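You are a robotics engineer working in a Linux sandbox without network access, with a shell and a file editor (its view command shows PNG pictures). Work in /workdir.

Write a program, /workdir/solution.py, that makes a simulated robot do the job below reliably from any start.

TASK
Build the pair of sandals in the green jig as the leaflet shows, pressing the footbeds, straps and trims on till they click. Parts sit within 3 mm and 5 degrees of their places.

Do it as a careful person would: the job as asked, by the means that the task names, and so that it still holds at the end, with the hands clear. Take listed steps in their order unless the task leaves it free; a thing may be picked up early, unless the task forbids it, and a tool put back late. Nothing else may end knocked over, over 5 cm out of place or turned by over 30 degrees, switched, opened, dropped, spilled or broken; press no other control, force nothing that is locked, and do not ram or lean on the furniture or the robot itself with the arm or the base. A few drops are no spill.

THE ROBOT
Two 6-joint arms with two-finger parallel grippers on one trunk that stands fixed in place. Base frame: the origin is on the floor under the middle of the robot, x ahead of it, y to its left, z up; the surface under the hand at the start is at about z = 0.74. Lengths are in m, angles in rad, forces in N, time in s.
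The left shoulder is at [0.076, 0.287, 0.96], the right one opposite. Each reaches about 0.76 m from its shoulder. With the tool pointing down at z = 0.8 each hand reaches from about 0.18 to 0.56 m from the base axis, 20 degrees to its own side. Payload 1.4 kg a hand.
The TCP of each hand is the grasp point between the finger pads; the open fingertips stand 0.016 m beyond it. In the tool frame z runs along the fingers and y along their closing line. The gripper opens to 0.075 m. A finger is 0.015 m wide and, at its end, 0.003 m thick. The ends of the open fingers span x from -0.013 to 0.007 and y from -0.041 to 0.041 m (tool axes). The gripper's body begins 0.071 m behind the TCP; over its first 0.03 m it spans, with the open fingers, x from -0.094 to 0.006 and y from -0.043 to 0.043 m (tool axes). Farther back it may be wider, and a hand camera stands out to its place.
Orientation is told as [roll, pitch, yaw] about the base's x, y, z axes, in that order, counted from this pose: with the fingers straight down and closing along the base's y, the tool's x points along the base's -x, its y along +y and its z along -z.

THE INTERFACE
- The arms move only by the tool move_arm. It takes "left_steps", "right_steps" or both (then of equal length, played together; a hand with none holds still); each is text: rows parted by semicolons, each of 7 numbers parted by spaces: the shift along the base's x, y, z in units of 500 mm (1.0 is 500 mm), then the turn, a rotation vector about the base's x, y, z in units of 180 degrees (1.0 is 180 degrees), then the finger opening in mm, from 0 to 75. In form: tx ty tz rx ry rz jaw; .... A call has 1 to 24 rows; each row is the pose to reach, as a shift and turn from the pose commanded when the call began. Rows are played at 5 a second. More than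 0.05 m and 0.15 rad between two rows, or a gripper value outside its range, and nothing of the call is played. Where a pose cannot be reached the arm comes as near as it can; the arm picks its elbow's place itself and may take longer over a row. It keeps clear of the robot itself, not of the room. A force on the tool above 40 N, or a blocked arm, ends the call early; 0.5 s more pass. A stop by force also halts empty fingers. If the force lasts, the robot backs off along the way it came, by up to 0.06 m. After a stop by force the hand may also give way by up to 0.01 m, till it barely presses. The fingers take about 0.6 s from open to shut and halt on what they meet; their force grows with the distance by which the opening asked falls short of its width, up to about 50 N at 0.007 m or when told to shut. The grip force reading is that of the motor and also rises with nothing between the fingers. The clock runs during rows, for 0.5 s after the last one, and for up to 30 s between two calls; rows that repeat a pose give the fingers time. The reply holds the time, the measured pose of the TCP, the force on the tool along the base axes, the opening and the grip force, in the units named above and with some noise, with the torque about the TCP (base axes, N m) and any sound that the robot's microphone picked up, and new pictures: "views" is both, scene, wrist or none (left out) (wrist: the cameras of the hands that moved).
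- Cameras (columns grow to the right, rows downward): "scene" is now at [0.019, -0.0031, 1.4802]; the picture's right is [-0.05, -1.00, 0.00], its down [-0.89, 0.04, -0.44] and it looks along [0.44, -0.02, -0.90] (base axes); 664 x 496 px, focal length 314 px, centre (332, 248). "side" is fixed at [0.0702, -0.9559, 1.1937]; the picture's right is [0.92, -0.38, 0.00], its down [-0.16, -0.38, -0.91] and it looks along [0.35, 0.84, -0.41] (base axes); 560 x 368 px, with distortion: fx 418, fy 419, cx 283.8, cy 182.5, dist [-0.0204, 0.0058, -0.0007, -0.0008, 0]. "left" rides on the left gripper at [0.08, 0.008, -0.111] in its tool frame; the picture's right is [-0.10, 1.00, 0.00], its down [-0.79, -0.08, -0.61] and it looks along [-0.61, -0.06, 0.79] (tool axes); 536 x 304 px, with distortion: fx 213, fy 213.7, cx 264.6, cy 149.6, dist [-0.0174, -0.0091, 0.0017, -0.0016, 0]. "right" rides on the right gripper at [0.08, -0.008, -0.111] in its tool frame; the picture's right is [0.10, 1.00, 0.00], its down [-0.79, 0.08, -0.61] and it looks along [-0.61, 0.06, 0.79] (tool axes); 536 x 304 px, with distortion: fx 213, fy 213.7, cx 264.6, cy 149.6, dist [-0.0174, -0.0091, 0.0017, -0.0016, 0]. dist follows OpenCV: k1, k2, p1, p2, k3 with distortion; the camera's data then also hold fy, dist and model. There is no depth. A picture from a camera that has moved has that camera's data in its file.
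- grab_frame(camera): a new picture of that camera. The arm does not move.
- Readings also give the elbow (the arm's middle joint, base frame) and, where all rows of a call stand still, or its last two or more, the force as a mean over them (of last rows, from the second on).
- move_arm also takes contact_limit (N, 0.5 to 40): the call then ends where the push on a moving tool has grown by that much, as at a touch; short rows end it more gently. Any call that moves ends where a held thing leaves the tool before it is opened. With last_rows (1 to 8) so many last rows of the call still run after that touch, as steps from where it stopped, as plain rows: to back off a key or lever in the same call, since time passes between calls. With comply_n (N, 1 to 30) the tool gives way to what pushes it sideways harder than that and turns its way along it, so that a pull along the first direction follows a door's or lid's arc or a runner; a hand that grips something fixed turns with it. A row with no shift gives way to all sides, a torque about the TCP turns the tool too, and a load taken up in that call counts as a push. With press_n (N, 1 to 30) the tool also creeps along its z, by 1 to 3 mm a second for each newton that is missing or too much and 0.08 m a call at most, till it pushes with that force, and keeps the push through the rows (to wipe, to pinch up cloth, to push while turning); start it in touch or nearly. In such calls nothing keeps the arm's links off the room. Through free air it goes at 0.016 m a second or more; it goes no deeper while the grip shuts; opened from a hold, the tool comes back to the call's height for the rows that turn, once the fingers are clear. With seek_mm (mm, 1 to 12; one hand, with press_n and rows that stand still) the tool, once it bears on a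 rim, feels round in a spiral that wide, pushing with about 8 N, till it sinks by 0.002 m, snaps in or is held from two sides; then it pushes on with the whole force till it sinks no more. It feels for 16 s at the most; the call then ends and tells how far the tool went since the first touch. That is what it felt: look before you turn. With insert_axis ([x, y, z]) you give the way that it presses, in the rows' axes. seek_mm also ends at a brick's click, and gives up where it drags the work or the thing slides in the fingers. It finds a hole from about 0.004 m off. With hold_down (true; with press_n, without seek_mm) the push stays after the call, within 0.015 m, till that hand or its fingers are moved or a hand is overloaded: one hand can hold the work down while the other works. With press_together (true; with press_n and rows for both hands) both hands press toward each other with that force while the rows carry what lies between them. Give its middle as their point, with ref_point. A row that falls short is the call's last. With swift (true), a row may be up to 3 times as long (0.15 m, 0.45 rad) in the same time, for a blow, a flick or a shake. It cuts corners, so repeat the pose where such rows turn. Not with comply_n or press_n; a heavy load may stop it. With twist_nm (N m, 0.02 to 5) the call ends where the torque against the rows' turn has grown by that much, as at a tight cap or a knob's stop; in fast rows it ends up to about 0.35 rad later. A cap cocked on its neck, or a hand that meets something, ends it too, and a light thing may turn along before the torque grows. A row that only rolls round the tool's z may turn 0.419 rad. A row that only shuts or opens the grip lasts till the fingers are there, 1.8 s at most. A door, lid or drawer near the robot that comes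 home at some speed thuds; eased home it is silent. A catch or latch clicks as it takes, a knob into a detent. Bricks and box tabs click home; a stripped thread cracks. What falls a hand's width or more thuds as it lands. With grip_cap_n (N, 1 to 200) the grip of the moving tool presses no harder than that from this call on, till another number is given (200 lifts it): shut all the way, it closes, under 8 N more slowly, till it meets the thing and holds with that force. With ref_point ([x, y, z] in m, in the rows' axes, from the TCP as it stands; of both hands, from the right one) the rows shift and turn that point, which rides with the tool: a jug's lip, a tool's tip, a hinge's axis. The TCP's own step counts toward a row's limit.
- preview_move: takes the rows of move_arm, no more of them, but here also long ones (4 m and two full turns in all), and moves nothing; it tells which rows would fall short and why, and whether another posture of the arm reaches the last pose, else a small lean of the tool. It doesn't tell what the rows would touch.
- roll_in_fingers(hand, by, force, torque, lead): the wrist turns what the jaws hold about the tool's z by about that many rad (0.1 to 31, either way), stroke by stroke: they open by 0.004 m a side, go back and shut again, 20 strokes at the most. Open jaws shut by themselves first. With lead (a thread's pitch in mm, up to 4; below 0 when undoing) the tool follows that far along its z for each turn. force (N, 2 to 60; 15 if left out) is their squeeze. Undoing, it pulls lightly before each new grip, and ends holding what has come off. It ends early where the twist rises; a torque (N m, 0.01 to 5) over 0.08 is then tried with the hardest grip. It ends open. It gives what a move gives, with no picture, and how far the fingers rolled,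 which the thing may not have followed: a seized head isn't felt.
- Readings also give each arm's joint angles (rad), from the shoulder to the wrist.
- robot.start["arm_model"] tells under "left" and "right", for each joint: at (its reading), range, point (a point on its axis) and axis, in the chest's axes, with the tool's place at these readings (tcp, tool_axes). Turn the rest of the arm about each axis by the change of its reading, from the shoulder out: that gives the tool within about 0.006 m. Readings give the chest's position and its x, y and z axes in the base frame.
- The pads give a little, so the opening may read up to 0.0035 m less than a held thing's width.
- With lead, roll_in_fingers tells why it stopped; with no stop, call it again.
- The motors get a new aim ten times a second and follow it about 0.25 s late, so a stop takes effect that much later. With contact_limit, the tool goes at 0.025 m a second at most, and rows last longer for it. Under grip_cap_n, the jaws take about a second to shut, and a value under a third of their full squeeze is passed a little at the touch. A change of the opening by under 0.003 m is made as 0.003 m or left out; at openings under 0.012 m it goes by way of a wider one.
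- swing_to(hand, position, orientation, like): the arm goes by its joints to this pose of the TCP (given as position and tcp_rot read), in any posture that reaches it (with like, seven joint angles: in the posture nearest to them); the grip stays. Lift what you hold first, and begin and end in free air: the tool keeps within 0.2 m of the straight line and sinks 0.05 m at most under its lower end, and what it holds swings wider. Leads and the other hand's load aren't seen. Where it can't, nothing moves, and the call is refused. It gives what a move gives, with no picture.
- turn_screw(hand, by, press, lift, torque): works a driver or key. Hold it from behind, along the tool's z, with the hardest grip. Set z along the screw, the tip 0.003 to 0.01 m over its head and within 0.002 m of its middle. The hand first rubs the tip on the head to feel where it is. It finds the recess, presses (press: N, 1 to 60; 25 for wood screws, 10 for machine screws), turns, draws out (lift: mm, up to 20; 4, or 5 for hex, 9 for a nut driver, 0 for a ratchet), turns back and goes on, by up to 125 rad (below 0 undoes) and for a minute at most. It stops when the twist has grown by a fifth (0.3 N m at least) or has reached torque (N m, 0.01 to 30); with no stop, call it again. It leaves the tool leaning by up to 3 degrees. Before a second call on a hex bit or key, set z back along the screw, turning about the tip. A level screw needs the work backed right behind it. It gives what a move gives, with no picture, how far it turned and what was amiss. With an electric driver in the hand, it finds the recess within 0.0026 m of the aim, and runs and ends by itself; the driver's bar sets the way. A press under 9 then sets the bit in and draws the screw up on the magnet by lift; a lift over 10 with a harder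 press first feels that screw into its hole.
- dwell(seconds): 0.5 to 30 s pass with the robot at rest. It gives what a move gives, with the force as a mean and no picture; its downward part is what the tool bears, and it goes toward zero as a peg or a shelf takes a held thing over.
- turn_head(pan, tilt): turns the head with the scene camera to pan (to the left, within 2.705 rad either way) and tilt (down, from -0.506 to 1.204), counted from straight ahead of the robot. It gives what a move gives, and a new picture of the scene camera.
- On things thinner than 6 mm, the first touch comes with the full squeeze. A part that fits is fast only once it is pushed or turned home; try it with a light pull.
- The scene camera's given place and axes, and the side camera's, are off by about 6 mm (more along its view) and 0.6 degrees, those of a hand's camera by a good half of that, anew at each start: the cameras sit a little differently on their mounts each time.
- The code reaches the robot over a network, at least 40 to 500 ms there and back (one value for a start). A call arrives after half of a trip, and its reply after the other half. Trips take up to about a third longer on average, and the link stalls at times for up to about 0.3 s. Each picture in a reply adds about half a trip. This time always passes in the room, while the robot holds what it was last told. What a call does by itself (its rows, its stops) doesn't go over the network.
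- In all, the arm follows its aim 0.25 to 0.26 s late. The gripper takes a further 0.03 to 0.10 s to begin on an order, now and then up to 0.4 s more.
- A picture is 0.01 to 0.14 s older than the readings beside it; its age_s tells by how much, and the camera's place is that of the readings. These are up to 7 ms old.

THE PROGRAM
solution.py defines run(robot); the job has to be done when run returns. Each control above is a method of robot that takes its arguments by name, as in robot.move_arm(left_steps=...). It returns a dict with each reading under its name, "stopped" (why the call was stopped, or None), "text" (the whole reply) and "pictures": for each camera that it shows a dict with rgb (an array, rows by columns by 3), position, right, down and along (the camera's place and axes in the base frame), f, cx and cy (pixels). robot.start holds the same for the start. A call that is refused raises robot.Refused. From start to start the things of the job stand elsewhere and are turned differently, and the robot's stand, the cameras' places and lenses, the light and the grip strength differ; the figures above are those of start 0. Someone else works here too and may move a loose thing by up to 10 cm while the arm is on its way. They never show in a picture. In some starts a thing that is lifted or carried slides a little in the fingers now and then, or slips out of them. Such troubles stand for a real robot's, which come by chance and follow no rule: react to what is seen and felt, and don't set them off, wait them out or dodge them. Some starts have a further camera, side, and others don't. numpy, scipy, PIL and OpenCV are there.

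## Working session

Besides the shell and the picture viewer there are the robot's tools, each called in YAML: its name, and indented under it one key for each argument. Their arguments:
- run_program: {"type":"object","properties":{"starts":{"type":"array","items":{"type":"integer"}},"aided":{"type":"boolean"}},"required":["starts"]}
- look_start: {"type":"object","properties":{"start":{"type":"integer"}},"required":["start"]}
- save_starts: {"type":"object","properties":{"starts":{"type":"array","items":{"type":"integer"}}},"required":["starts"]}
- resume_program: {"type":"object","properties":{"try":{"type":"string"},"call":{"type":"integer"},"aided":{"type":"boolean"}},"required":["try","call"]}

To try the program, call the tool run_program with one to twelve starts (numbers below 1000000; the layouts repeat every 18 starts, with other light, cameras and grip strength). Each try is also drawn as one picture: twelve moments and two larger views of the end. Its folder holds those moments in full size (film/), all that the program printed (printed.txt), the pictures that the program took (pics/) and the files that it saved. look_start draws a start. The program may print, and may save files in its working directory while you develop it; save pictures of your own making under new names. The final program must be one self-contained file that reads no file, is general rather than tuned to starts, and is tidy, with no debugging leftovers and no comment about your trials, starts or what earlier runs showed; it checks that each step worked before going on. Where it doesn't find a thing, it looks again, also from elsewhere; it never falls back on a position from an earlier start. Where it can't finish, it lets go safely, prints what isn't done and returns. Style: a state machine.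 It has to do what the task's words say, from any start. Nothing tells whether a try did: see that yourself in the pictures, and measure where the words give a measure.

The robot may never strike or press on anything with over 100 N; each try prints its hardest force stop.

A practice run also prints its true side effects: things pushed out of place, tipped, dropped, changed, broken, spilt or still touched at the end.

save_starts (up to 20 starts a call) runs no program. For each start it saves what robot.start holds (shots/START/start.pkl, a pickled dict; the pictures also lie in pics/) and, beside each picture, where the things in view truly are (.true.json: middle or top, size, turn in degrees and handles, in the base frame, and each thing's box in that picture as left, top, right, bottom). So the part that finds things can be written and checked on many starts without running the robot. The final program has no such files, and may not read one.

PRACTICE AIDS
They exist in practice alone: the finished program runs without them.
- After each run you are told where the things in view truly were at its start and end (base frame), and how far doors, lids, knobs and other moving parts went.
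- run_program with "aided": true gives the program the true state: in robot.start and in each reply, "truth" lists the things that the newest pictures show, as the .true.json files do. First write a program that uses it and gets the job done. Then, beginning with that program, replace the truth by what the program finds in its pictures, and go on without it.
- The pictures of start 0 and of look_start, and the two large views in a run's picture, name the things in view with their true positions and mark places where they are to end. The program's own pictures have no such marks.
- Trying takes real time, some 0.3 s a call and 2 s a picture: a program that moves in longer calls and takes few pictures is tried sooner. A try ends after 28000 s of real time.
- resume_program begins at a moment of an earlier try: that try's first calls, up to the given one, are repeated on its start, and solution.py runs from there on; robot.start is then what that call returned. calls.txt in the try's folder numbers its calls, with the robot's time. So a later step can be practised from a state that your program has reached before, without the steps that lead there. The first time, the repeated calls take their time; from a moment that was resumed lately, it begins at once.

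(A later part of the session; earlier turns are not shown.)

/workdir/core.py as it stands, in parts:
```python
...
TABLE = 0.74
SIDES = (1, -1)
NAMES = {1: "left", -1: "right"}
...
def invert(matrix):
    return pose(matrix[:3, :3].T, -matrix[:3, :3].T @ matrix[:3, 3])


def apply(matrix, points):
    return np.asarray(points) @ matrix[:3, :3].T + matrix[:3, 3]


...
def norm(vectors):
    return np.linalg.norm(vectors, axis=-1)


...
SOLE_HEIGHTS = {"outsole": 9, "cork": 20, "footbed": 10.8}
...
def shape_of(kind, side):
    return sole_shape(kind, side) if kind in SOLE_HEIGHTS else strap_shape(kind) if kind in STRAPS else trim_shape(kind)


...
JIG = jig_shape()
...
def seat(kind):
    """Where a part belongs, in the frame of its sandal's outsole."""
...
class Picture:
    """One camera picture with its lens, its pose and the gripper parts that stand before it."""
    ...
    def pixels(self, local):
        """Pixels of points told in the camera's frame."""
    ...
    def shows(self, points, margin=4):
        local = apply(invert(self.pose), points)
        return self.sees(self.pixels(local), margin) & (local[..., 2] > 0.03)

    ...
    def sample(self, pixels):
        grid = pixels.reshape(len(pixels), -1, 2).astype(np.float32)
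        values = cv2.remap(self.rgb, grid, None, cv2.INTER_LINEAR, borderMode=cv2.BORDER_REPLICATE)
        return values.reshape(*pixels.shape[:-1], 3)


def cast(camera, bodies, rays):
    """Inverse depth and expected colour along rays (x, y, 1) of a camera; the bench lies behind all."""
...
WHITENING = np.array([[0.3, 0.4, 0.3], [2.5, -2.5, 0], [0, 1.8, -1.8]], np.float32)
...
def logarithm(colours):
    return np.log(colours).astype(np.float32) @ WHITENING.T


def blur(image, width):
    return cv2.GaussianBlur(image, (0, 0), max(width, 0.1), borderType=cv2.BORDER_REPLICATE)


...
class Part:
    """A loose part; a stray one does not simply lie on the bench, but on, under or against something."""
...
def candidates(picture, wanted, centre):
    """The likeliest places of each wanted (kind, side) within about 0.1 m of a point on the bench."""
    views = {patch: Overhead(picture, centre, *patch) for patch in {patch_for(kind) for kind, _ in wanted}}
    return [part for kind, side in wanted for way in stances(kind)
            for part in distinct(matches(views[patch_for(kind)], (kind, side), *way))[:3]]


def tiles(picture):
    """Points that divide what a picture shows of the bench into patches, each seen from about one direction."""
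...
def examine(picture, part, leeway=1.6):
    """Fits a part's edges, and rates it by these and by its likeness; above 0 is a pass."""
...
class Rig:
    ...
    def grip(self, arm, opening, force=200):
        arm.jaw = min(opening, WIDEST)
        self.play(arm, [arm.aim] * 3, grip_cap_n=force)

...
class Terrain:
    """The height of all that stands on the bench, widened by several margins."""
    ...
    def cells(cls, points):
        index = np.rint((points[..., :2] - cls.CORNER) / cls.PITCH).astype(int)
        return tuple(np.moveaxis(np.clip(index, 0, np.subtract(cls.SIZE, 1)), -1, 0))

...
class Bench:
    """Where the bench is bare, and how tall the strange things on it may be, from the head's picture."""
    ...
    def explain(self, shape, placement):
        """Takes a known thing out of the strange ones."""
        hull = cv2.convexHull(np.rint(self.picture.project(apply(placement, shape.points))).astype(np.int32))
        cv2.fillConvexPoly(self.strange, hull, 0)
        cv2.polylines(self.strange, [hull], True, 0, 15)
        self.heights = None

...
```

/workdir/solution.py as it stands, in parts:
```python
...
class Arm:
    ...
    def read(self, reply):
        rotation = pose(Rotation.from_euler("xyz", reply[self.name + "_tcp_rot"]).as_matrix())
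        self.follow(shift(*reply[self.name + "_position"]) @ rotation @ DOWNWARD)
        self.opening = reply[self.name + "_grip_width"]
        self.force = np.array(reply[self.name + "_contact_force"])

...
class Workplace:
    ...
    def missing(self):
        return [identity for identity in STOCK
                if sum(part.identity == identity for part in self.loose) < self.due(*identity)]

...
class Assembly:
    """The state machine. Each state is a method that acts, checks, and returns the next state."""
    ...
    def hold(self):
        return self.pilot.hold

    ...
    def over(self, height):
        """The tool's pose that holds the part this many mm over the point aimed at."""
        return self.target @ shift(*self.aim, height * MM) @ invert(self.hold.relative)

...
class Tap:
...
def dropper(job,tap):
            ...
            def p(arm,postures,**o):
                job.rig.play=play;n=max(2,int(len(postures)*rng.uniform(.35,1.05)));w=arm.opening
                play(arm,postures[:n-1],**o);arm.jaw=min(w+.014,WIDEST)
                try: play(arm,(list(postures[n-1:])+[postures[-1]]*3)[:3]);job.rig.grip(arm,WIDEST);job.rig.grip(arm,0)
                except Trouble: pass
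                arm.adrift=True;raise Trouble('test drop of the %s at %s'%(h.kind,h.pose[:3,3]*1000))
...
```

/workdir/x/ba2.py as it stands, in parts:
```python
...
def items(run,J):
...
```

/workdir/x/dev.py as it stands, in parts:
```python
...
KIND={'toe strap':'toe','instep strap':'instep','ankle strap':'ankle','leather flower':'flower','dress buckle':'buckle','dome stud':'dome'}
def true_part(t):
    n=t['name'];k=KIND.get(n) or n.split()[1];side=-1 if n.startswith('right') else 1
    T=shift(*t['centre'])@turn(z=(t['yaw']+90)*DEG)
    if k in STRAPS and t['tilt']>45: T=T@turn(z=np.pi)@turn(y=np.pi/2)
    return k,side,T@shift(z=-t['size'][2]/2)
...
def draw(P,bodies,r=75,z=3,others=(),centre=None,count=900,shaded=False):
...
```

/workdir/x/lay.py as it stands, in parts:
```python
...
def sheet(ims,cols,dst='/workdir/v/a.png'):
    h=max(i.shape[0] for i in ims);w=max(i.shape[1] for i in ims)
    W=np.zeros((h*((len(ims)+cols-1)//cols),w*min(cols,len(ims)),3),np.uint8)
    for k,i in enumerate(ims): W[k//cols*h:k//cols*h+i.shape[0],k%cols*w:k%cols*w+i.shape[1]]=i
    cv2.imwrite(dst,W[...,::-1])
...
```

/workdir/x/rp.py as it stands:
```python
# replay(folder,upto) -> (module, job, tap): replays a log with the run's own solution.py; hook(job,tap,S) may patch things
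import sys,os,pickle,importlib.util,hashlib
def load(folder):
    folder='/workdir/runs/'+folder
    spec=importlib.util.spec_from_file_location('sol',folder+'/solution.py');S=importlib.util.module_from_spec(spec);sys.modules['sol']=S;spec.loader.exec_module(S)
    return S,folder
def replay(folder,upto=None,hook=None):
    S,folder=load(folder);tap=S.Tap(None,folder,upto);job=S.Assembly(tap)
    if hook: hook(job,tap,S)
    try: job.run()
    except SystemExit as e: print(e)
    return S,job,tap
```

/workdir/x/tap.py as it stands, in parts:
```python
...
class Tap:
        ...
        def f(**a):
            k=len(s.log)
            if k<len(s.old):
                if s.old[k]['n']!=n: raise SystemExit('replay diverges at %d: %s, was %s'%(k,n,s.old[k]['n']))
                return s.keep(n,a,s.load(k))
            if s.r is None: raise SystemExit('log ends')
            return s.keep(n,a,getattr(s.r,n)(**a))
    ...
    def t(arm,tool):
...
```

```bash
cd /workdir/x && cat > snap.py <<'E'
# snap.py RUN... : replays with the run's own program; pickles the job at each entry of `recover` after a part was lost, and all later scans
import sys,pickle,copy,os
from rp import *
for run in sys.argv[1:]:
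    run=run.replace('_','_start');S,folder=load(run);tap=S.Tap(None,folder,None);job=S.Assembly(tap)
    exec(open(folder+'/solution.py').read().split('\n')[-2],S.__dict__)
    rec=job.recover;scans=[]
    def recover():
        if job.hold and job.hold.arm.opening<.0006 or job.hold and job.hold.arm.adrift:
            k=len(tap.log)-1;robot=job.rig.robot;job.rig.robot=None
            hooks=[(o,{n:o.__dict__.pop(n) for n in list(o.__dict__) if callable(o.__dict__[n])}) for o in(job,job.rig,job.pilot)]
            pickle.dump(job,open(folder+'/snap%d.pkl'%k,'wb'));job.rig.robot=robot
            for o,h in hooks: o.__dict__.update(h)
            print(run,k,job.hold.kind,flush=True)
        return rec()
    job.recover=recover
    def keep(P,arm):
        d={k:v for k,v in P.__dict__.items() if k!='rgb'};d['blocked']=S.np.packbits(d['blocked']);pl=job.place
        if pl: scans.append(dict(call=len(tap.log)-1,P=d,arm=arm,jig=pl.jig,outsoles=dict(pl.outsoles),built=copy.deepcopy(pl.built),missing=pl.missing(),
            loose=[(p.kind,p.side,p.pose,p.score,p.grain,p.support,p.stray) for p in pl.loose],lost=job.lost and (job.lost.kind,job.lost.side,job.lost.pose)))
    scan=job.rig.scan
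    def sc(arm):
        P=scan(arm);keep(P,arm.side);return P
    job.rig.scan=sc;over=job.overview
    def ov():
        P=over();keep(P,0);return P
    job.overview=ov
    if S.DROPS: S.dropper(job,tap)
    try: job.run()
    except SystemExit as e: print(e)
    pickle.dump(scans,open(folder+'/scans.pkl','wb'))
E
export OMP_NUM_THREADS=1
(python3 snap.py 034_127 034_126 034_128 034_129 034_130 034_131 > ../v/snap1.txt 2>&1 &) ; (python3 snap.py 034_132 034_133 034_134 034_135 034_136 034_137 > ../v/snap2.txt 2>&1 &) ; sleep 560; grep -v "^Setback" ../v/snap1.txt ../v/snap2.txt
```

```text
../v/snap1.txt:034_start127 133 cork
../v/snap1.txt:Not built in: left footbed, left toe, right toe, left instep, right instep, left ankle, right ankle, left flower, right flower, left buckle, right buckle, left dome, right dome
../v/snap1.txt:034_start126 169 footbed
../v/snap1.txt:034_start126 192 footbed
../v/snap1.txt:034_start126 493 instep
../v/snap1.txt:034_start126 552 instep
../v/snap1.txt:Not built in: left instep, left ankle, right ankle, left flower, right flower, left buckle, right buckle, left dome, right dome
../v/snap1.txt:034_start128 54 outsole
../v/snap1.txt:034_start128 137 cork
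../v/snap1.txt:034_start128 210 footbed
../v/snap1.txt:034_start128 332 footbed
../v/snap1.txt:034_start128 444 toe
../v/snap1.txt:Not built in: right toe, left instep, right instep, left ankle, right ankle, left flower, right flower, left buckle, right buckle, left dome, right dome
../v/snap1.txt:034_start129 59 outsole
../v/snap1.txt:034_start129 160 cork
../v/snap1.txt:034_start129 180 cork
../v/snap2.txt:034_start132 124 cork
../v/snap2.txt:034_start132 180 cork
../v/snap2.txt:034_start132 253 cork
../v/snap2.txt:034_start132 400 toe
../v/snap2.txt:Not built in: left toe, left instep, right instep, left ankle, right ankle, left flower, right flower, left buckle, right buckle, left dome, right dome
../v/snap2.txt:034_start133 85 outsole
../v/snap2.txt:034_start133 139 cork
../v/snap2.txt:034_start133 296 footbed
../v/snap2.txt:Not built in: right footbed, left toe, right toe, left instep, right instep, left ankle, right ankle, left flower, right flower, left buckle, right buckle, left dome, right dome
../v/snap2.txt:034_start134 56 outsole
../v/snap2.txt:034_start134 132 cork
../v/snap2.txt:034_start134 154 cork
../v/snap2.txt:034_start134 186 cork
../v/snap2.txt:034_start134 280 footbed
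../v/snap2.txt:034_start134 308 footbed
../v/snap2.txt:Not built in: right footbed, left toe, right toe, left instep, right instep, left ankle, right ankle, left flower, right flower, left buckle, right buckle, left dome, right dome
../v/snap2.txt:034_start135 257 toe
../v/snap2.txt:034_start135 277 toe
```

```bash
cd /workdir/x && cat >> lay.py <<'E'
def scans(run):
    run=run.replace('_','_start') if 'start' not in run else run
    log=pickle.load(open('/workdir/runs/%s/log.pkl'%run,'rb'));out=pickle.load(open('/workdir/runs/%s/scans.pkl'%run,'rb'))
    for d in out:
        o=log[d['call']]['o'];P=Picture.__new__(Picture);P.__dict__.update(d['P']);P.rgb=cv2.imdecode(list(o['pictures'].values())[0]['rgb'],1).astype(np.float32)
        P.blocked=np.unpackbits(P.blocked)[:P.size.prod()].reshape(P.size[::-1]);d['picture']=P;d['truth']=o.get('truth')
        d['work']=[(JIG,d['jig'])]+[(shape_of(k,sd),d['jig']@d['outsoles'][sd]@seat(k)) for sd in SIDES for k in d['built'][sd]]
        d['others']=[Part(*p) for p in d['loose']]
    return out
E
export OMP_NUM_THREADS=1; python3 - <<'E'
from lay import *
S=scans('034_127');H=[d for d in S if d['arm']==0];ims=[]
for d in H[:2]:
    P=d['picture'];t=[t for t in d['truth'] if t['name']=='left footbed'][0];k,sd,T=true_part(t);print(T[:3,3],d['jig'][:3,3])
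    cs=tiles(P);c=cs[norm(cs-T[:2,3]).argsort()[:3]];print(c*1000)
    for ce in c:
        for p in candidates(P,[('footbed',1),('footbed',-1),('cork',1)],ce):
            e=examine(P,p);print(p.identity,p.centre*1000,'%.2f -> %.2f sup %.2f'%(p.score,e.score,e.support),'shown %.2f'%P.shows(e.points).mean())
    ims.append(draw(P,[(shape_of(k,sd),T)],50,5))
sheet(ims,2)
E
```

```text
[0.7 0.5 0.7] [0.5 0.  0.7]
[[550. 480.]
 [550. 640.]
 [550. 320.]]
('footbed', 1) [495.8 346.  745.4] 0.33 -> -0.28 sup 0.39 shown 1.00
('footbed', 1) [672.8 550.4 745.4] 0.31 -> -0.35 sup 0.21 shown 1.00
('footbed', -1) [528.3 336.  745.4] 0.44 -> -0.17 sup 0.48 shown 1.00
('footbed', -1) [484.6 411.5 745.4] 0.32 -> -0.35 sup 0.22 shown 1.00
('cork', 1) [500.1 343.2 750. ] 0.56 -> -0.09 sup 0.45 shown 1.00
('cork', 1) [664.3 549.4 750. ] 0.49 -> -0.30 sup 0.21 shown 1.00
('footbed', 1) [669.2 551.5 745.4] 0.33 -> -0.32 sup 0.24 shown 1.00
('footbed', -1) [612.  574.6 745.4] 0.33 -> -0.39 sup 0.15 shown 1.00
('cork', 1) [664.3 548.2 750. ] 0.48 -> -0.30 sup 0.20 shown 1.00
('footbed', 1) [496.4 279.3 745.4] 0.31 -> -0.32 sup 0.27 shown 1.00
('footbed', -1) [524.3 338.5 745.4] 0.33 -> -0.17 sup 0.49 shown 1.00
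('footbed', -1) [508.2 275.  745.4] 0.32 -> -0.35 sup 0.22 shown 1.00
('cork', 1) [523.7 320.  750. ] 0.56 -> -0.06 sup 0.55 shown 1.00
('cork', 1) [498.9 397.7 750. ] 0.44 -> -0.27 sup 0.23 shown 1.00
[0.7 0.5 0.7] [0.5 0.  0.7]
[[550. 480.]
 [550. 640.]
 [550. 320.]]
('footbed', 1) [672.8 554.4 745.4] 0.32 -> -0.33 sup 0.22 shown 1.00
('cork', 1) [668.2 549.4 750. ] 0.50 -> -0.30 sup 0.20 shown 1.00
('cork', 1) [448.1 423.6 750. ] 0.33 -> -0.40 sup 0.10 shown 1.00
('footbed', 1) [672.8 555.8 745.4] 0.34 -> -0.33 sup 0.21 shown 1.00
('footbed', -1) [616.  574.6 745.4] 0.34 -> -0.39 sup 0.16 shown 1.00
('cork', 1) [668.2 552.2 750. ] 0.48 -> -0.30 sup 0.22 shown 1.00
('cork', 1) [448.1 420.8 750. ] 0.32 -> -0.40 sup 0.10 shown 1.00
```

```bash
cd /workdir/x && sleep 120; grep -v "^Setback\|^Not" ../v/snap1.txt ../v/snap2.txt | tail -32 | cut -d: -f2 | tr '\n' ';'; ls ../runs/034_*/scans.pkl | wc -l; pgrep -f snap.py
```

```text
034_start128 54 outsole;034_start128 137 cork;034_start128 210 footbed;034_start128 332 footbed;034_start128 444 toe;034_start129 59 outsole;034_start129 160 cork;034_start129 180 cork;034_start129 469 footbed;034_start130 113 outsole;034_start130 133 outsole;034_start130 182 cork;034_start130 479 instep;034_start132 124 cork;034_start132 180 cork;034_start132 253 cork;034_start132 400 toe;034_start133 85 outsole;034_start133 139 cork;034_start133 296 footbed;034_start134 56 outsole;034_start134 132 cork;034_start134 154 cork;034_start134 186 cork;034_start134 280 footbed;034_start134 308 footbed;034_start135 257 toe;034_start135 277 toe;034_start136 76 outsole;034_start136 97 outsole;034_start136 296 footbed;034_start136 343 toe;9
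13382
13384
```

```bash
cd /workdir/x && sleep 100; cat > ds.py <<'E'
# ds.py RUN... : collects the scans that follow a loss, with the truth of the lost part -> v/strays.pkl
from lay import *
NAME={v:k for k,v in KIND.items()}
out=[]
for run in sys.argv[2:]:
    S=scans(run);first=[d for d in S if d['arm']==0][0];B=Bench(first['picture']);B.explain(JIG,first['jig'])
    later=S[S.index(first):S.index(first)+14]
    for d in later:
        if d['lost'] is None:
            for p in d['others']: B.explain(*p.body)
    ground=B.ground;folder='/workdir/runs/'+run.replace('_','_start')
    snaps=sorted(int(f.split('snap')[-1][:-4]) for f in glob.glob(folder+'/snap*.pkl'))
    log=pickle.load(open(folder+'/log.pkl','rb'))
    for k,nx in zip(snaps,snaps[1:]+[9999]):
        end=min([i for i in range(k+6,len(log)) if log[i]['a'].get('grip_cap_n')==10]+[nx])
        mine=[d for d in S if k<d['call']<end and d['lost']]
        if not mine: continue
        kind,side,pose=mine[0]['lost'];name=NAME.get(kind) or NAMES[side]+' '+kind.replace('cork','cork platform')
        before=[t for e in log[:k] if e['o'].get('truth') for t in e['o']['truth'] if t['name']==name]
        ts=[t for e in log[k+4:end] if e['o'].get('truth') for t in e['o']['truth'] if t['name']==name]
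        ts=[t for t in ts if kind in SOLE_HEIGHTS or not any(norm(np.subtract(t['centre'],b['centre']))<.003 for b in before)]
        truth=ts[-1] if ts else None
        soles=[t for d in mine for t in d['truth'] if 'outsole' in t['name'] and abs(t['centre'][2]-.765)<.0011 and abs(t['yaw']+90)<2]
        J=mine[0]['jig'];tj=np.round((J[:2,3]-(0,.02))/.05)*.05+(0,.02)
        views=[d for d in mine if d['arm']][:5]+[d for d in mine if not d['arm']][:1]
        for d in views:
            P=d['picture'];P.rgb=P.rgb.astype(np.uint8);d.pop('P',0);d.pop('work',0);d.pop('others',0)
        out.append(dict(run=run,call=k,kind=kind,side=side,lost=pose,truth=truth,offset=np.r_[J[:2,3]-tj,0],views=views,ground=ground,area=B.area,loose=mine[0]['loose']))
        print(run,k,kind,side,truth and (truth['centre'],truth['tilt']),out[-1]['offset']*1000,[d['call'] for d in views],flush=True)
pickle.dump(out,open('/workdir/v/%s.pkl'%sys.argv[1],'wb'))
E
pgrep -f snap.py; OMP_NUM_THREADS=1 python3 ds.py strays 034_1{26,27,28,29,30,31,32,33,34,35,36,37}
```

```text
13384
034_126 169 footbed -1 ([0.472, -0.099, 0.787], 8) [0.9 8.  0. ] [175, 177]
034_126 192 footbed -1 ([0.46, -0.095, 0.788], 8) [0.9 8.  0. ] [198, 200]
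034_126 493 instep 1 None [0.8 8.  0. ] [499, 504]
034_126 552 instep 1 None [0.8 8.  0. ] [558, 560, 563]
034_127 133 cork -1 ([0.515, -0.004, 0.775], 29) [-2.8 -2.5  0. ] [139, 141, 143, 145, 150]
034_128 54 outsole 1 ([0.46, 0.12, 0.765], 0) [18.1  3.   0. ] [60, 62]
034_128 137 cork -1 ([0.475, 0.136, 0.763], 14) [19.7  4.   0. ] [143, 145]
034_128 210 footbed -1 ([0.538, -0.266, 0.745], 0) [19.7  4.   0. ] [216, 218, 220]
034_128 332 footbed 1 ([0.533, 0.334, 0.745], 0) [19.8  4.   0. ] [338, 340]
034_128 444 toe 1 None [19.4  3.8  0. ] [450, 453, 456]
034_129 59 outsole 1 ([0.453, 0.103, 0.771], 8) [5.9 1.4 0. ] [65, 67]
034_129 160 cork 1 ([0.483, -0.192, 0.75], 0) [5.6 2.  0. ] [166, 168]
034_129 180 cork 1 ([0.45, 0.079, 0.767], 0) [5.6 2.  0. ] [186, 191]
034_129 469 footbed -1 ([0.443, -0.033, 0.757], 3) [5.6 2.3 0. ] [475, 477]
034_130 113 outsole -1 ([0.546, -0.099, 0.757], 0) [-12.2  -4.5   0. ] [119, 121]
034_130 133 outsole -1 ([0.539, -0.102, 0.757], 0) [-12.2  -4.5   0. ] [139, 141]
034_130 182 cork -1 ([0.552, 0.346, 0.75], 0) [-11.3  -2.3   0. ] [188, 191]
034_130 479 instep 1 None [-11.6  -1.2   0. ] [485, 487]
034_131 54 outsole 1 ([0.435, 0.219, 0.766], 1) [1.3 0.4 0. ] [60, 62]
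034_131 143 cork -1 ([0.478, 0.06, 0.777], 20) [1.2 0.8 0. ] [149, 153]
034_131 165 cork 1 ([0.446, 0.139, 0.789], 34) [1.2 0.8 0. ] [171, 174]
034_132 124 cork -1 ([0.501, -0.003, 0.777], 33) [-7.7  2.2  0. ] [130, 132, 134, 136, 138]
034_132 180 cork -1 ([0.464, -0.053, 0.775], 29) [-7.7  2.2  0. ] [186, 188]
034_132 253 cork -1 ([0.473, -0.171, 0.756], 7) [-7.7  1.9  0. ] [259, 261]
034_132 400 toe 1 None [-7.5  2.2  0. ] [406, 408, 410, 412, 414]
034_133 85 outsole -1 ([0.551, -0.21, 0.766], 13) [ 0.2 -0.5  0. ] [91, 93, 99, 101]
034_133 139 cork -1 ([0.57, 0.112, 0.75], 0) [1.  0.1 0. ] [145, 149]
034_133 296 footbed -1 ([0.508, -0.205, 0.765], 33) [1.7 0.7 0. ] [302, 304]
034_134 56 outsole 1 ([0.456, 0.109, 0.772], 9) [ 6.8 -1.1  0. ] [63, 65]
034_134 132 cork -1 ([0.465, -0.002, 0.776], 25) [ 7.2 -0.6  0. ] [138, 140, 145]
034_134 154 cork -1 ([0.464, -0.005, 0.775], 30) [ 7.2 -0.6  0. ] [160, 162, 164, 166, 168]
034_134 186 cork -1 ([0.49, -0.074, 0.775], 30) [ 7.2 -0.6  0. ] [192, 194]
034_134 280 footbed -1 ([0.461, -0.107, 0.764], 32) [ 7.  -0.6  0. ] [286, 288, 290, 294]
034_134 308 footbed -1 ([0.463, -0.113, 0.755], 12) [ 7.  -0.6  0. ] [314, 316, 318]
034_135 257 toe 1 None [-10.4   2.2   0. ] [263, 265]
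034_135 277 toe 1 None [-10.4   2.2   0. ] [283, 285, 287]Traceback (most recent call last):
  File "/workdir/x/ds.py", line 6, in <module>
    S=scans(run);first=[d for d in S if d['arm']==0][0];B=Bench(first['picture']);B.explain(JIG,first['jig'])
  File "/workdir/x/lay.py", line 64, in scans
    log=pickle.load(open('/workdir/runs/%s/log.pkl'%run,'rb'));out=pickle.load(open('/workdir/runs/%s/scans.pkl'%run,'rb'))
                                                                               ~~~~^^^^^^^^^^^^^^^^^^^^^^^^^^^^^^^^^^^^^^^
FileNotFoundError: [Errno 2] No such file or directory: '/workdir/runs/034_start136/scans.pkl'
```

```bash
cd /workdir/x && sed -i 's/for e in log\[:k\] if/for e in log[:k-4] if/' ds.py; while pgrep -f snap.py >/dev/null; do sleep 5; done; OMP_NUM_THREADS=1 python3 ds.py strays 034_1{26,27,28,29,30,31,32,33,34,35,36,37} | grep "toe\|instep\|_13[67]"
```

```text
034_126 493 instep 1 ([0.425, -0.095, 0.817], 0) [0.8 8.  0. ] [499, 504]
034_126 552 instep 1 ([0.34, 0.24, 0.767], 155) [0.8 8.  0. ] [558, 560, 563]
034_128 444 toe 1 ([0.578, -0.298, 0.752], 90) [19.4  3.8  0. ] [450, 453, 456]
034_130 479 instep 1 ([0.543, -0.243, 0.753], 90) [-11.6  -1.2   0. ] [485, 487]
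034_132 400 toe 1 ([0.437, -0.039, 0.775], 127) [-7.5  2.2  0. ] [406, 408, 410, 412, 414]
034_135 257 toe 1 ([0.343, 0.045, 0.76], 90) [-10.4   2.2   0. ] [263, 265]
034_135 277 toe 1 ([0.348, -0.081, 0.763], 100) [-10.4   2.2   0. ] [283, 285, 287]
034_136 76 outsole -1 ([0.402, -0.094, 0.757], 0) [-11.1  10.1   0. ] [82, 84]
034_136 97 outsole -1 ([0.402, 0.013, 0.769], 5) [-11.1  10.1   0. ] [103, 108]
034_136 296 footbed -1 ([0.473, -0.138, 0.745], 0) [-10.9   9.7   0. ] [302, 304]
034_136 343 toe 1 ([0.267, -0.114, 0.76], 157) [-10.9   9.4   0. ] [349, 351, 353, 355, 357]
034_137 103 outsole -1 ([0.562, -0.11, 0.772], 0) [ -4.8 -14.5   0. ] [109, 111]
034_137 251 cork 1 ([0.58, -0.232, 0.75], 0) [ -4.3 -13.3   0. ] [257, 259]
034_137 388 toe 1 ([0.166, -0.08, 0.058], 90) [ -4.7 -12.8   0. ] [394, 396, 398, 400, 402]
034_137 448 toe 1 ([0.492, -0.018, 0.769], 161) [ -4.7 -12.8   0. ] [454, 456, 458, 460, 462, 482]
```

```bash
cd /workdir/x && cat > ns.py <<'E'
from lay import *
def cases(name='strays'):
    C=pickle.load(open('/workdir/v/%s.pkl'%name,'rb'))
    for c in C:
        c['bare']=(c['ground']<=TABLE+1e-4)&(c['area']>0)
        for d in c['views']:
            d['picture'].rgb=d['picture'].rgb.astype(np.float32)
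            d['work']=[(JIG,d['jig'])]+[(shape_of(k,sd),d['jig']@d['outsoles'][sd]@seat(k)) for sd in SIDES for k in d['built'][sd]]
            t=np.array(c['truth']['centre'])+c['offset']
            d['others']=[p for p in (Part(*p) for p in d['loose']) if not (p.identity==(c['kind'],c['side']) and (p.stray or norm(p.centre-t)<.04))]
            d['known']=d['work']+[p.body for p in d['others']]
    return C
E
cat > n1.py <<'E'
from ns import *
C=cases();ims=[]
for key,v in (('034_132:400',0),('034_137:448',1),('034_126:552',1),('034_133:296',0),('034_126:169',0),('034_130:479',0)):
    c=[c for c in C if '%s:%d'%(c['run'],c['call'])==key][0];d=c['views'][v];P=d['picture']
    grid=Terrain.grid();eye=P.pose[:3,3];local=apply(invert(P.pose),grid);t0=time.time()
    valid=P.shows(grid)&c['bare']&(norm(grid-eye)<2.2*(eye[2]-TABLE))
    due=np.ones(grid.shape,np.float32);due[valid]=cast(P.pose,d['known'],local[valid]/local[valid][:,2:])[1]
    seen=logarithm(P.sample(P.pixels(local))+8);due=logarithm(blur(due,.6));seen-=np.median((seen-due)[valid],0);print(valid.sum(),time.time()-t0)
    i,j=Terrain.cells(np.array(c['truth']['centre']));w=(slice(i-64,i+64),slice(j-64,j+64));un=np.linalg.inv(WHITENING)
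    row=[np.exp(seen@un.T)*150,np.exp(due@un.T)*150,128+np.repeat((seen-due)[...,:1],3,2)*100,128+np.dstack([(seen-due)[...,1],0*seen[...,0],(seen-due)[...,2]])*200]
    ims+=[cv2.resize(np.clip((r*valid[...,None])[w],0,255).astype(np.uint8)[::-1,::-1],None,fx=1.5,fy=1.5) for r in row]
sheet(ims,8)
E
OMP_NUM_THREADS=1 python3 n1.py
```

```text
15875 0.06991434097290039
18670 0.054445743560791016
19904 0.05089378356933594
10521 0.04880475997924805
20482 0.05718588829040527
27309 0.053252220153808594
```

View /workdir/v/a.png

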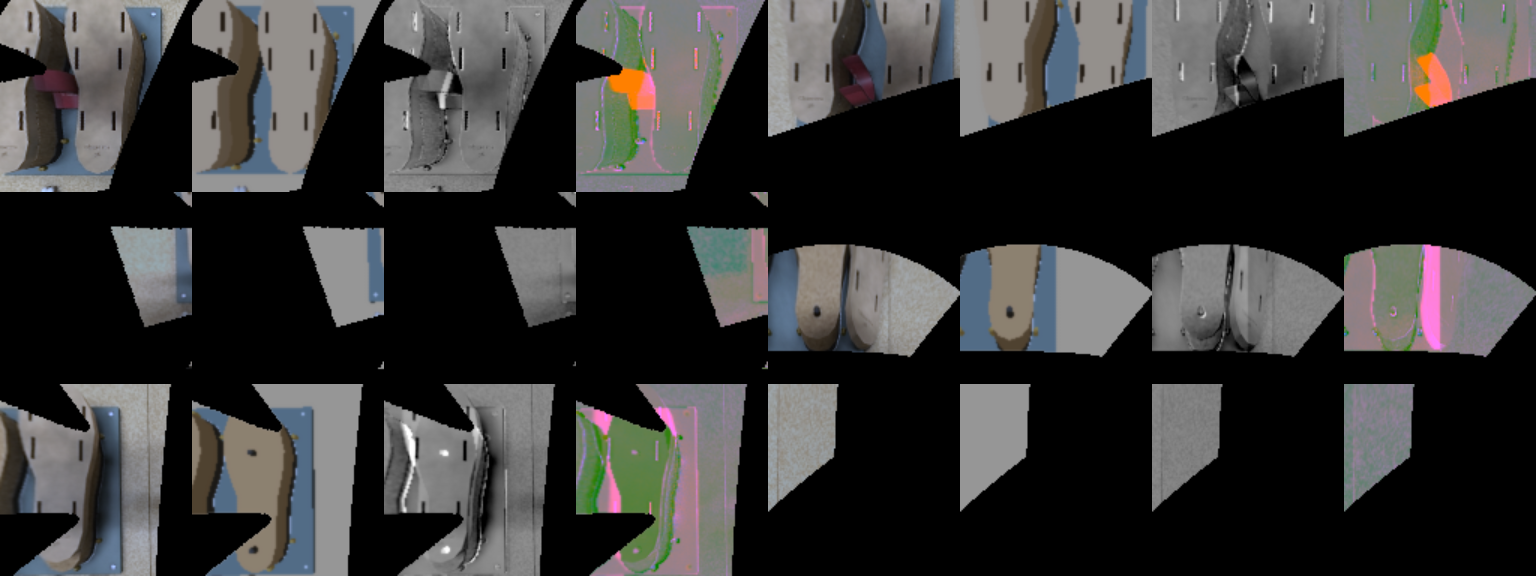

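```bash
cd /workdir && wc -l src/*.py && cat src/f_finder.py
```

```text
    92 src/a_geometry.py
    71 src/b_kinematics.py
   111 src/c_mesh.py
   151 src/d_parts.py
   279 src/e_vision.py
   255 src/f_finder.py
   305 src/g_arm.py
   190 src/h_space.py
   288 src/i_plan.py
   279 src/j_world.py
   514 src/k_states.py
  2535 total


# ---------------------------------------------------------------- finding parts on the bench

WHITENING = np.array([[0.3, 0.4, 0.3], [2.5, -2.5, 0], [0, 1.8, -1.8]], np.float32)
SHADOW = (-0.45, -0.48, -0.5, 0)
PASS_MARKS = dict(zip(KINDS, (0.62, 0.6, 0.62, 0.62, 0.58, 0.62, 0.6, 0.5, 0.68)))


def logarithm(colours):
    return np.log(colours).astype(np.float32) @ WHITENING.T


def blur(image, width):
    return cv2.GaussianBlur(image, (0, 0), max(width, 0.1), borderType=cv2.BORDER_REPLICATE)


def flatten(eye, points):
    """The spots of the bench that these points hide from an eye."""
    return eye[:2] + (points - eye)[..., :2] * (eye[2] - TABLE) / np.maximum(eye[2] - points[..., 2:], 0.02)


class Overhead:
    """A square patch of a picture laid flat on the bench, with slow changes of light taken out."""

    HALO = 8 * MM

    def __init__(self, picture, centre, size, pitch):
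        self.eye, self.centre, self.pitch, self.size = picture.pose[:3, 3], centre, pitch, size
        steps = (np.arange(size) - size // 2) * pitch
        self.corner = np.asarray(centre) + steps[0]
        x, y = np.meshgrid(steps + centre[0], steps + centre[1])
        local = apply(invert(picture.pose), np.stack([x, y, np.full_like(x, TABLE)], -1))
        pixels = picture.pixels(local)
        valid = (picture.sees(pixels) & (local[..., 2] > 0.03)).astype(np.float32)
        middle = size // 2
        grain = pitch / np.sqrt(abs(np.linalg.det([pixels[middle + 1, middle] - pixels[middle, middle],
                                                   pixels[middle, middle + 1] - pixels[middle, middle]])) + 1e-6)
        self.softness = np.hypot(min(0.7 * grain / pitch, 3), 0.7)
        self.seen = valid.mean()
        detail = self.seen_detail(blur(logarithm(picture.sample(pixels) + 8), 0.7), valid[..., None])
        self.spectra = self.transform(detail, (detail ** 2).sum(-1), valid)

    def seen_detail(self, colours, valid):
        slow = blur(colours * valid, self.HALO / self.pitch) / (blur(valid, self.HALO / self.pitch)[..., None] + 1e-6)
        return (colours - slow) * valid

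    def due_detail(self, colours, cover):
        return colours - cv2.GaussianBlur(colours, (0, 0), self.HALO / self.pitch, borderType=cv2.BORDER_CONSTANT)

    def transform(self, *layers):
        return fft.rfft2(np.moveaxis(np.dstack(layers), -1, 0), (self.size, self.size))

    def template(self, shape, placement):
        """How the part would look here, the zone that tells of it, and the corner of both."""
        points = apply(placement, shape.points)
        flat = flatten(self.eye, points)
        margin = 0.5 * self.HALO + 2 * self.pitch
        both = np.vstack([flat, points[:, :2]])
        corner = both.min(0) - margin
        size = np.clip((both.max(0) + margin - corner) / self.pitch + 1, 1, self.size).astype(int)
        canvas = np.zeros((2 * size[1], 2 * size[0], 4), np.float32)
        flat, below = np.split(np.rint((((both - corner) / self.pitch) * 2 + 0.5) * 16).astype(np.int32), 2)
        for triangle in below[shape.faces[shape.normals @ placement[2, :3] > 0.1]]:
            cv2.fillConvexPoly(canvas, triangle, SHADOW, cv2.LINE_8, 4)
        canvas = blur(canvas, 3 * MM / self.pitch)
        facing = ((shape.normals @ placement[:3, :3].T) * (self.eye - points[shape.faces[:, 0]])).sum(1) > 0
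        order = np.flatnonzero(facing)[np.argsort(points[shape.faces[facing], 2].mean(1))]
        shades = np.c_[shape.shades(placement, self.eye)[order] - 1, np.ones(len(order))]
        for triangle, shade in zip(flat[shape.faces[order]], shades.tolist()):
            cv2.fillConvexPoly(canvas, triangle, shade, cv2.LINE_8, 4)
        canvas = cv2.resize(canvas, tuple(size.tolist()), interpolation=cv2.INTER_AREA)
        detail = self.due_detail(logarithm(1 + 0.92 * blur(canvas[..., :3], self.softness)), canvas[..., 3])
        zone = np.minimum(blur(canvas[..., 3], 0.25 * margin / self.pitch + 0.5) * 5, 1)
        return detail, zone, corner

    def match(self, shape, placement):
        """Slides the part over the patch: the likeness (1 at best) at each place, and the first place's shift."""
        detail, zone, corner = self.template(shape, placement)
        own = (detail ** 2).sum(-1) * zone
        products = self.spectra * self.transform(detail * zone[..., None], zone, 0.6 * own).conj()
        shared, total = fft.irfft2([products[:-2].sum(0), products[-2:].sum(0)], (self.size, self.size))
        rows, columns = self.size + 1 - np.array(zone.shape)
        return (2 * shared / (total + 0.4 * own.sum()))[:rows, :columns], self.corner - corner


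class Outlines(Overhead):
    """The same patch with only the run of its edges, which is the same whatever a part lies on."""

    def seen_detail(self, colours, valid):
        runs = ((np.gradient(colours, axis=0) + 1j * np.gradient(colours, axis=1)) ** 2).sum(-1)
        runs *= cv2.erode(valid, np.ones((3, 3))) / (abs(runs) + 0.003)
        return blur(np.dstack([runs.real, runs.imag]), 0.7)

    def due_detail(self, colours, cover):
        return self.seen_detail(np.dstack([colours, 0.3 * blur(cover, self.softness)]), np.ones_like(cover))


def stances(kind):
    """The ways in which a part rests on the bench, each with the turn after which it looks the same."""
    if kind in STRAPS:
        lying = shift(z=STRAPS[kind].band / 2 * MM) @ turn(y=np.pi / 2) @ shift(z=-STRAPS[kind].crown / 2 * MM)
        return [(lying, 2 * np.pi), (np.eye(4), np.pi)]
    return [(np.eye(4), 2 * np.pi / SYMMETRY[kind])]


@dataclass(eq=False)
class Part:
    """A loose part; a stray one does not simply lie on the bench, but on, under or against something."""
    kind: str
    side: int
    pose: np.ndarray
    score: float = 0.0
    grain: float = 0.0
    support: float = 0.0
    stray: bool = False

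    @property
    def identity(self):
        return self.kind, self.side

    @property
    def shape(self):
        return shape_of(self.kind, self.side)

    @property
    def body(self):
        return self.shape, self.pose

    @property
    def points(self):
        return apply(self.pose, self.shape.points)

    @property
    def centre(self):
        return (self.points.min(0) + self.points.max(0)) / 2

    def crowds(self, other):
        """Whether another part is too close for fingers to come between."""
        return other is not self and gaps(*(carry(part.pose, skin(part.shape, 14 * MM)) for part in (self, other))) < 0.03

    def overlaps(self, other):
        hulls = [cv2.convexHull(part.points[:, :2].astype(np.float32) / MM) for part in (self, other)]
        return cv2.intersectConvexConvex(*hulls)[0] > 0.25 * min(map(cv2.contourArea, hulls))


def patch_for(kind):
    """The size and the pitch of the patches in which such a part is looked for."""
    return (120, 4 * MM) if kind in SOLE_HEIGHTS else (144, 2 * MM)


def matches(view, identity, stance, period):
    """The two places of a patch at which a part looks best, for each of its turns."""
    shape = shape_of(*identity)
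    radius = norm(shape.points - shape.points.mean(0)).max()
    count = int(np.ceil(period * radius / (3.6 * view.pitch)))
    for yaw in np.arange(count if view.seen > 0.02 else 0) * period / count:
        placement = shift(*view.centre, TABLE) @ turn(z=yaw) @ stance
        likeness, first = view.match(shape, placement)
        parallax = 1 - 0.65 * (apply(placement, shape.points)[:, 2].max() - TABLE) / (view.eye[2] - TABLE)
        for _ in range(2):
            best, place = cv2.minMaxLoc(likeness)[1::2]
            if best > 0.3:
                yield Part(*identity, shift(*(first + np.array(place) * view.pitch) * parallax) @ placement, best)
            cv2.circle(likeness, place, int(min(radius, 0.04) / view.pitch), 0, -1)


def candidates(picture, wanted, centre):
    """The likeliest places of each wanted (kind, side) within about 0.1 m of a point on the bench."""
    views = {patch: Overhead(picture, centre, *patch) for patch in {patch_for(kind) for kind, _ in wanted}}
    return [part for kind, side in wanted for way in stances(kind)
            for part in distinct(matches(views[patch_for(kind)], (kind, side), *way))[:3]]


def tiles(picture):
    """Points that divide what a picture shows of the bench into patches, each seen from about one direction."""
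    height = picture.pose[2, 3] - TABLE
    spacing = np.clip(0.3 * height, 0.08, 0.16)
    centres = np.mgrid[0.15:0.63:spacing, -0.72:0.65:spacing].reshape(2, -1).T + spacing / 2
    nearby = level(centres, TABLE)[:, None] + level(circle(0.45 * spacing, corners=6), 0)
    return centres[picture.shows(nearby).any(1) & (norm(centres - picture.pose[:2, 3]) < max(1.35 * height, 0.3))]


def distinct(parts):
    kept = []
    for part in sorted(parts, key=lambda part: -part.score + 40 * part.grain):
        if not any(part.overlaps(other) for other in kept):
            kept.append(part)
    return kept


def examine(picture, part, leeway=1.6):
    """Fits a part's edges, and rates it by these and by its likeness; above 0 is a pass."""
    leeway += 40 * (part.centre[2] - TABLE)
    doubt = upright_spread(part.pose, (leeway, leeway, 0.1), (0.1, 0.1, 4))
    found = fit([picture], [(part.shape, SAME)], part.pose, doubt, count=150)
    better = Part(part.kind, part.side, found.pose, grain=picture.grain(part.centre), support=found.support)
    flat = np.vstack([flatten(picture.pose[:3, 3], better.points), better.points[:, :2]])
    pitch = (2 if part.kind in SOLE_HEIGHTS else 1.25) * MM
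    size = fft.next_fast_len(min(int((np.ptp(flat, axis=0).max() + 0.04) / pitch), 250), True)
    likeness, first = Overhead(picture, (flat.min(0) + flat.max(0)) / 2, size, pitch).match(part.shape, found.pose)
    column, row = np.maximum(np.rint(-first / pitch).astype(int) - 1, 0)
    better.score = (likeness[row:row + 3, column:column + 3].max(initial=0) + found.support) / 2 - PASS_MARKS[part.kind]
    return better


def find_parts(picture, wanted, centres):
    """The parts that a picture shows near these points on the bench."""
    found = [part for centre in centres for part in candidates(picture, wanted, centre)]
    found = [examine(picture, part) for identity in wanted
             for part in distinct([part for part in found if part.identity == identity])[:7]]
    return distinct([part for part in found if picture.shows(part.points).mean() > 0.4
                     and part.score > (0.1 if part.kind in TRIMS and part.grain > 1.8 * MM else 0)])


def evidence(picture, part, others):
    """How much of the change of colour that a part would make among these others is there in the picture."""
    local = apply(invert(picture.pose), part.points)
    flat = local[:, :2] / np.maximum(local[:, 2:], 0.03)
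    rays = level(np.random.default_rng(0).uniform(flat.min(0) - 0.02, flat.max(0) + 0.02, (2500, 2)), 1)
    rays = rays[picture.sees(picture.pixels(rays))]
    if len(rays) < 100:
        return 0.0
    without, including = (logarithm(cast(picture.pose, bodies, rays)[1]) for bodies in (others, [part.body, *others]))
    seen = logarithm(picture.sample(picture.pixels(rays)[:, None])[:, 0] + 8)
    due, found = (change - change.mean(0) for change in (including - without, seen - without))
    return (due * found).sum() / ((due ** 2).sum() + 0.001 * len(rays))


def examine_stray(picture, part, others, tries=3):
    """Fits a part that may lie tilted among others; a score above 0 is a pass."""
    middle = shift(*part.shape.points.mean(0))
    doubt = upright_spread(part.pose, (4, 4, 6), (6, 6, 5))
    found = hunt(picture, [(part.shape, invert(middle))], part.pose @ middle, doubt, 0.7, others, tries)
    better = Part(*part.identity, found.pose @ invert(middle), 0, picture.grain(part.centre), found.support, True)
    if found.support > 0.4 and evidence(picture, better, others) > 0.45 and picture.shows(better.points).mean() > 0.5:
        better.score = found.support
    better.score -= 0.55
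    return better


def stray_guesses(picture, identity, centres, heights, count=8):
    """Places at which a part's outline is seen near these points, had it come to lie at one of these heights."""
    found, kept = [], []
    for height, centre in itertools.product(heights, centres):
        lowered = copy.copy(picture)
        lowered.pose = shift(z=-height) @ picture.pose
        view = Outlines(lowered, centre, *patch_for(identity[0]))
        found += [Part(*identity, shift(z=height) @ part.pose, part.score)
                  for way in stances(identity[0]) for part in matches(view, identity, *way)]
    for part in sorted(found, key=lambda part: -part.score):
        if len(kept) < count and all(norm(picture.project(part.points) - picture.project(other.points)).mean() > 10
                                     for other in kept):
            kept.append(part)
    return kept
```

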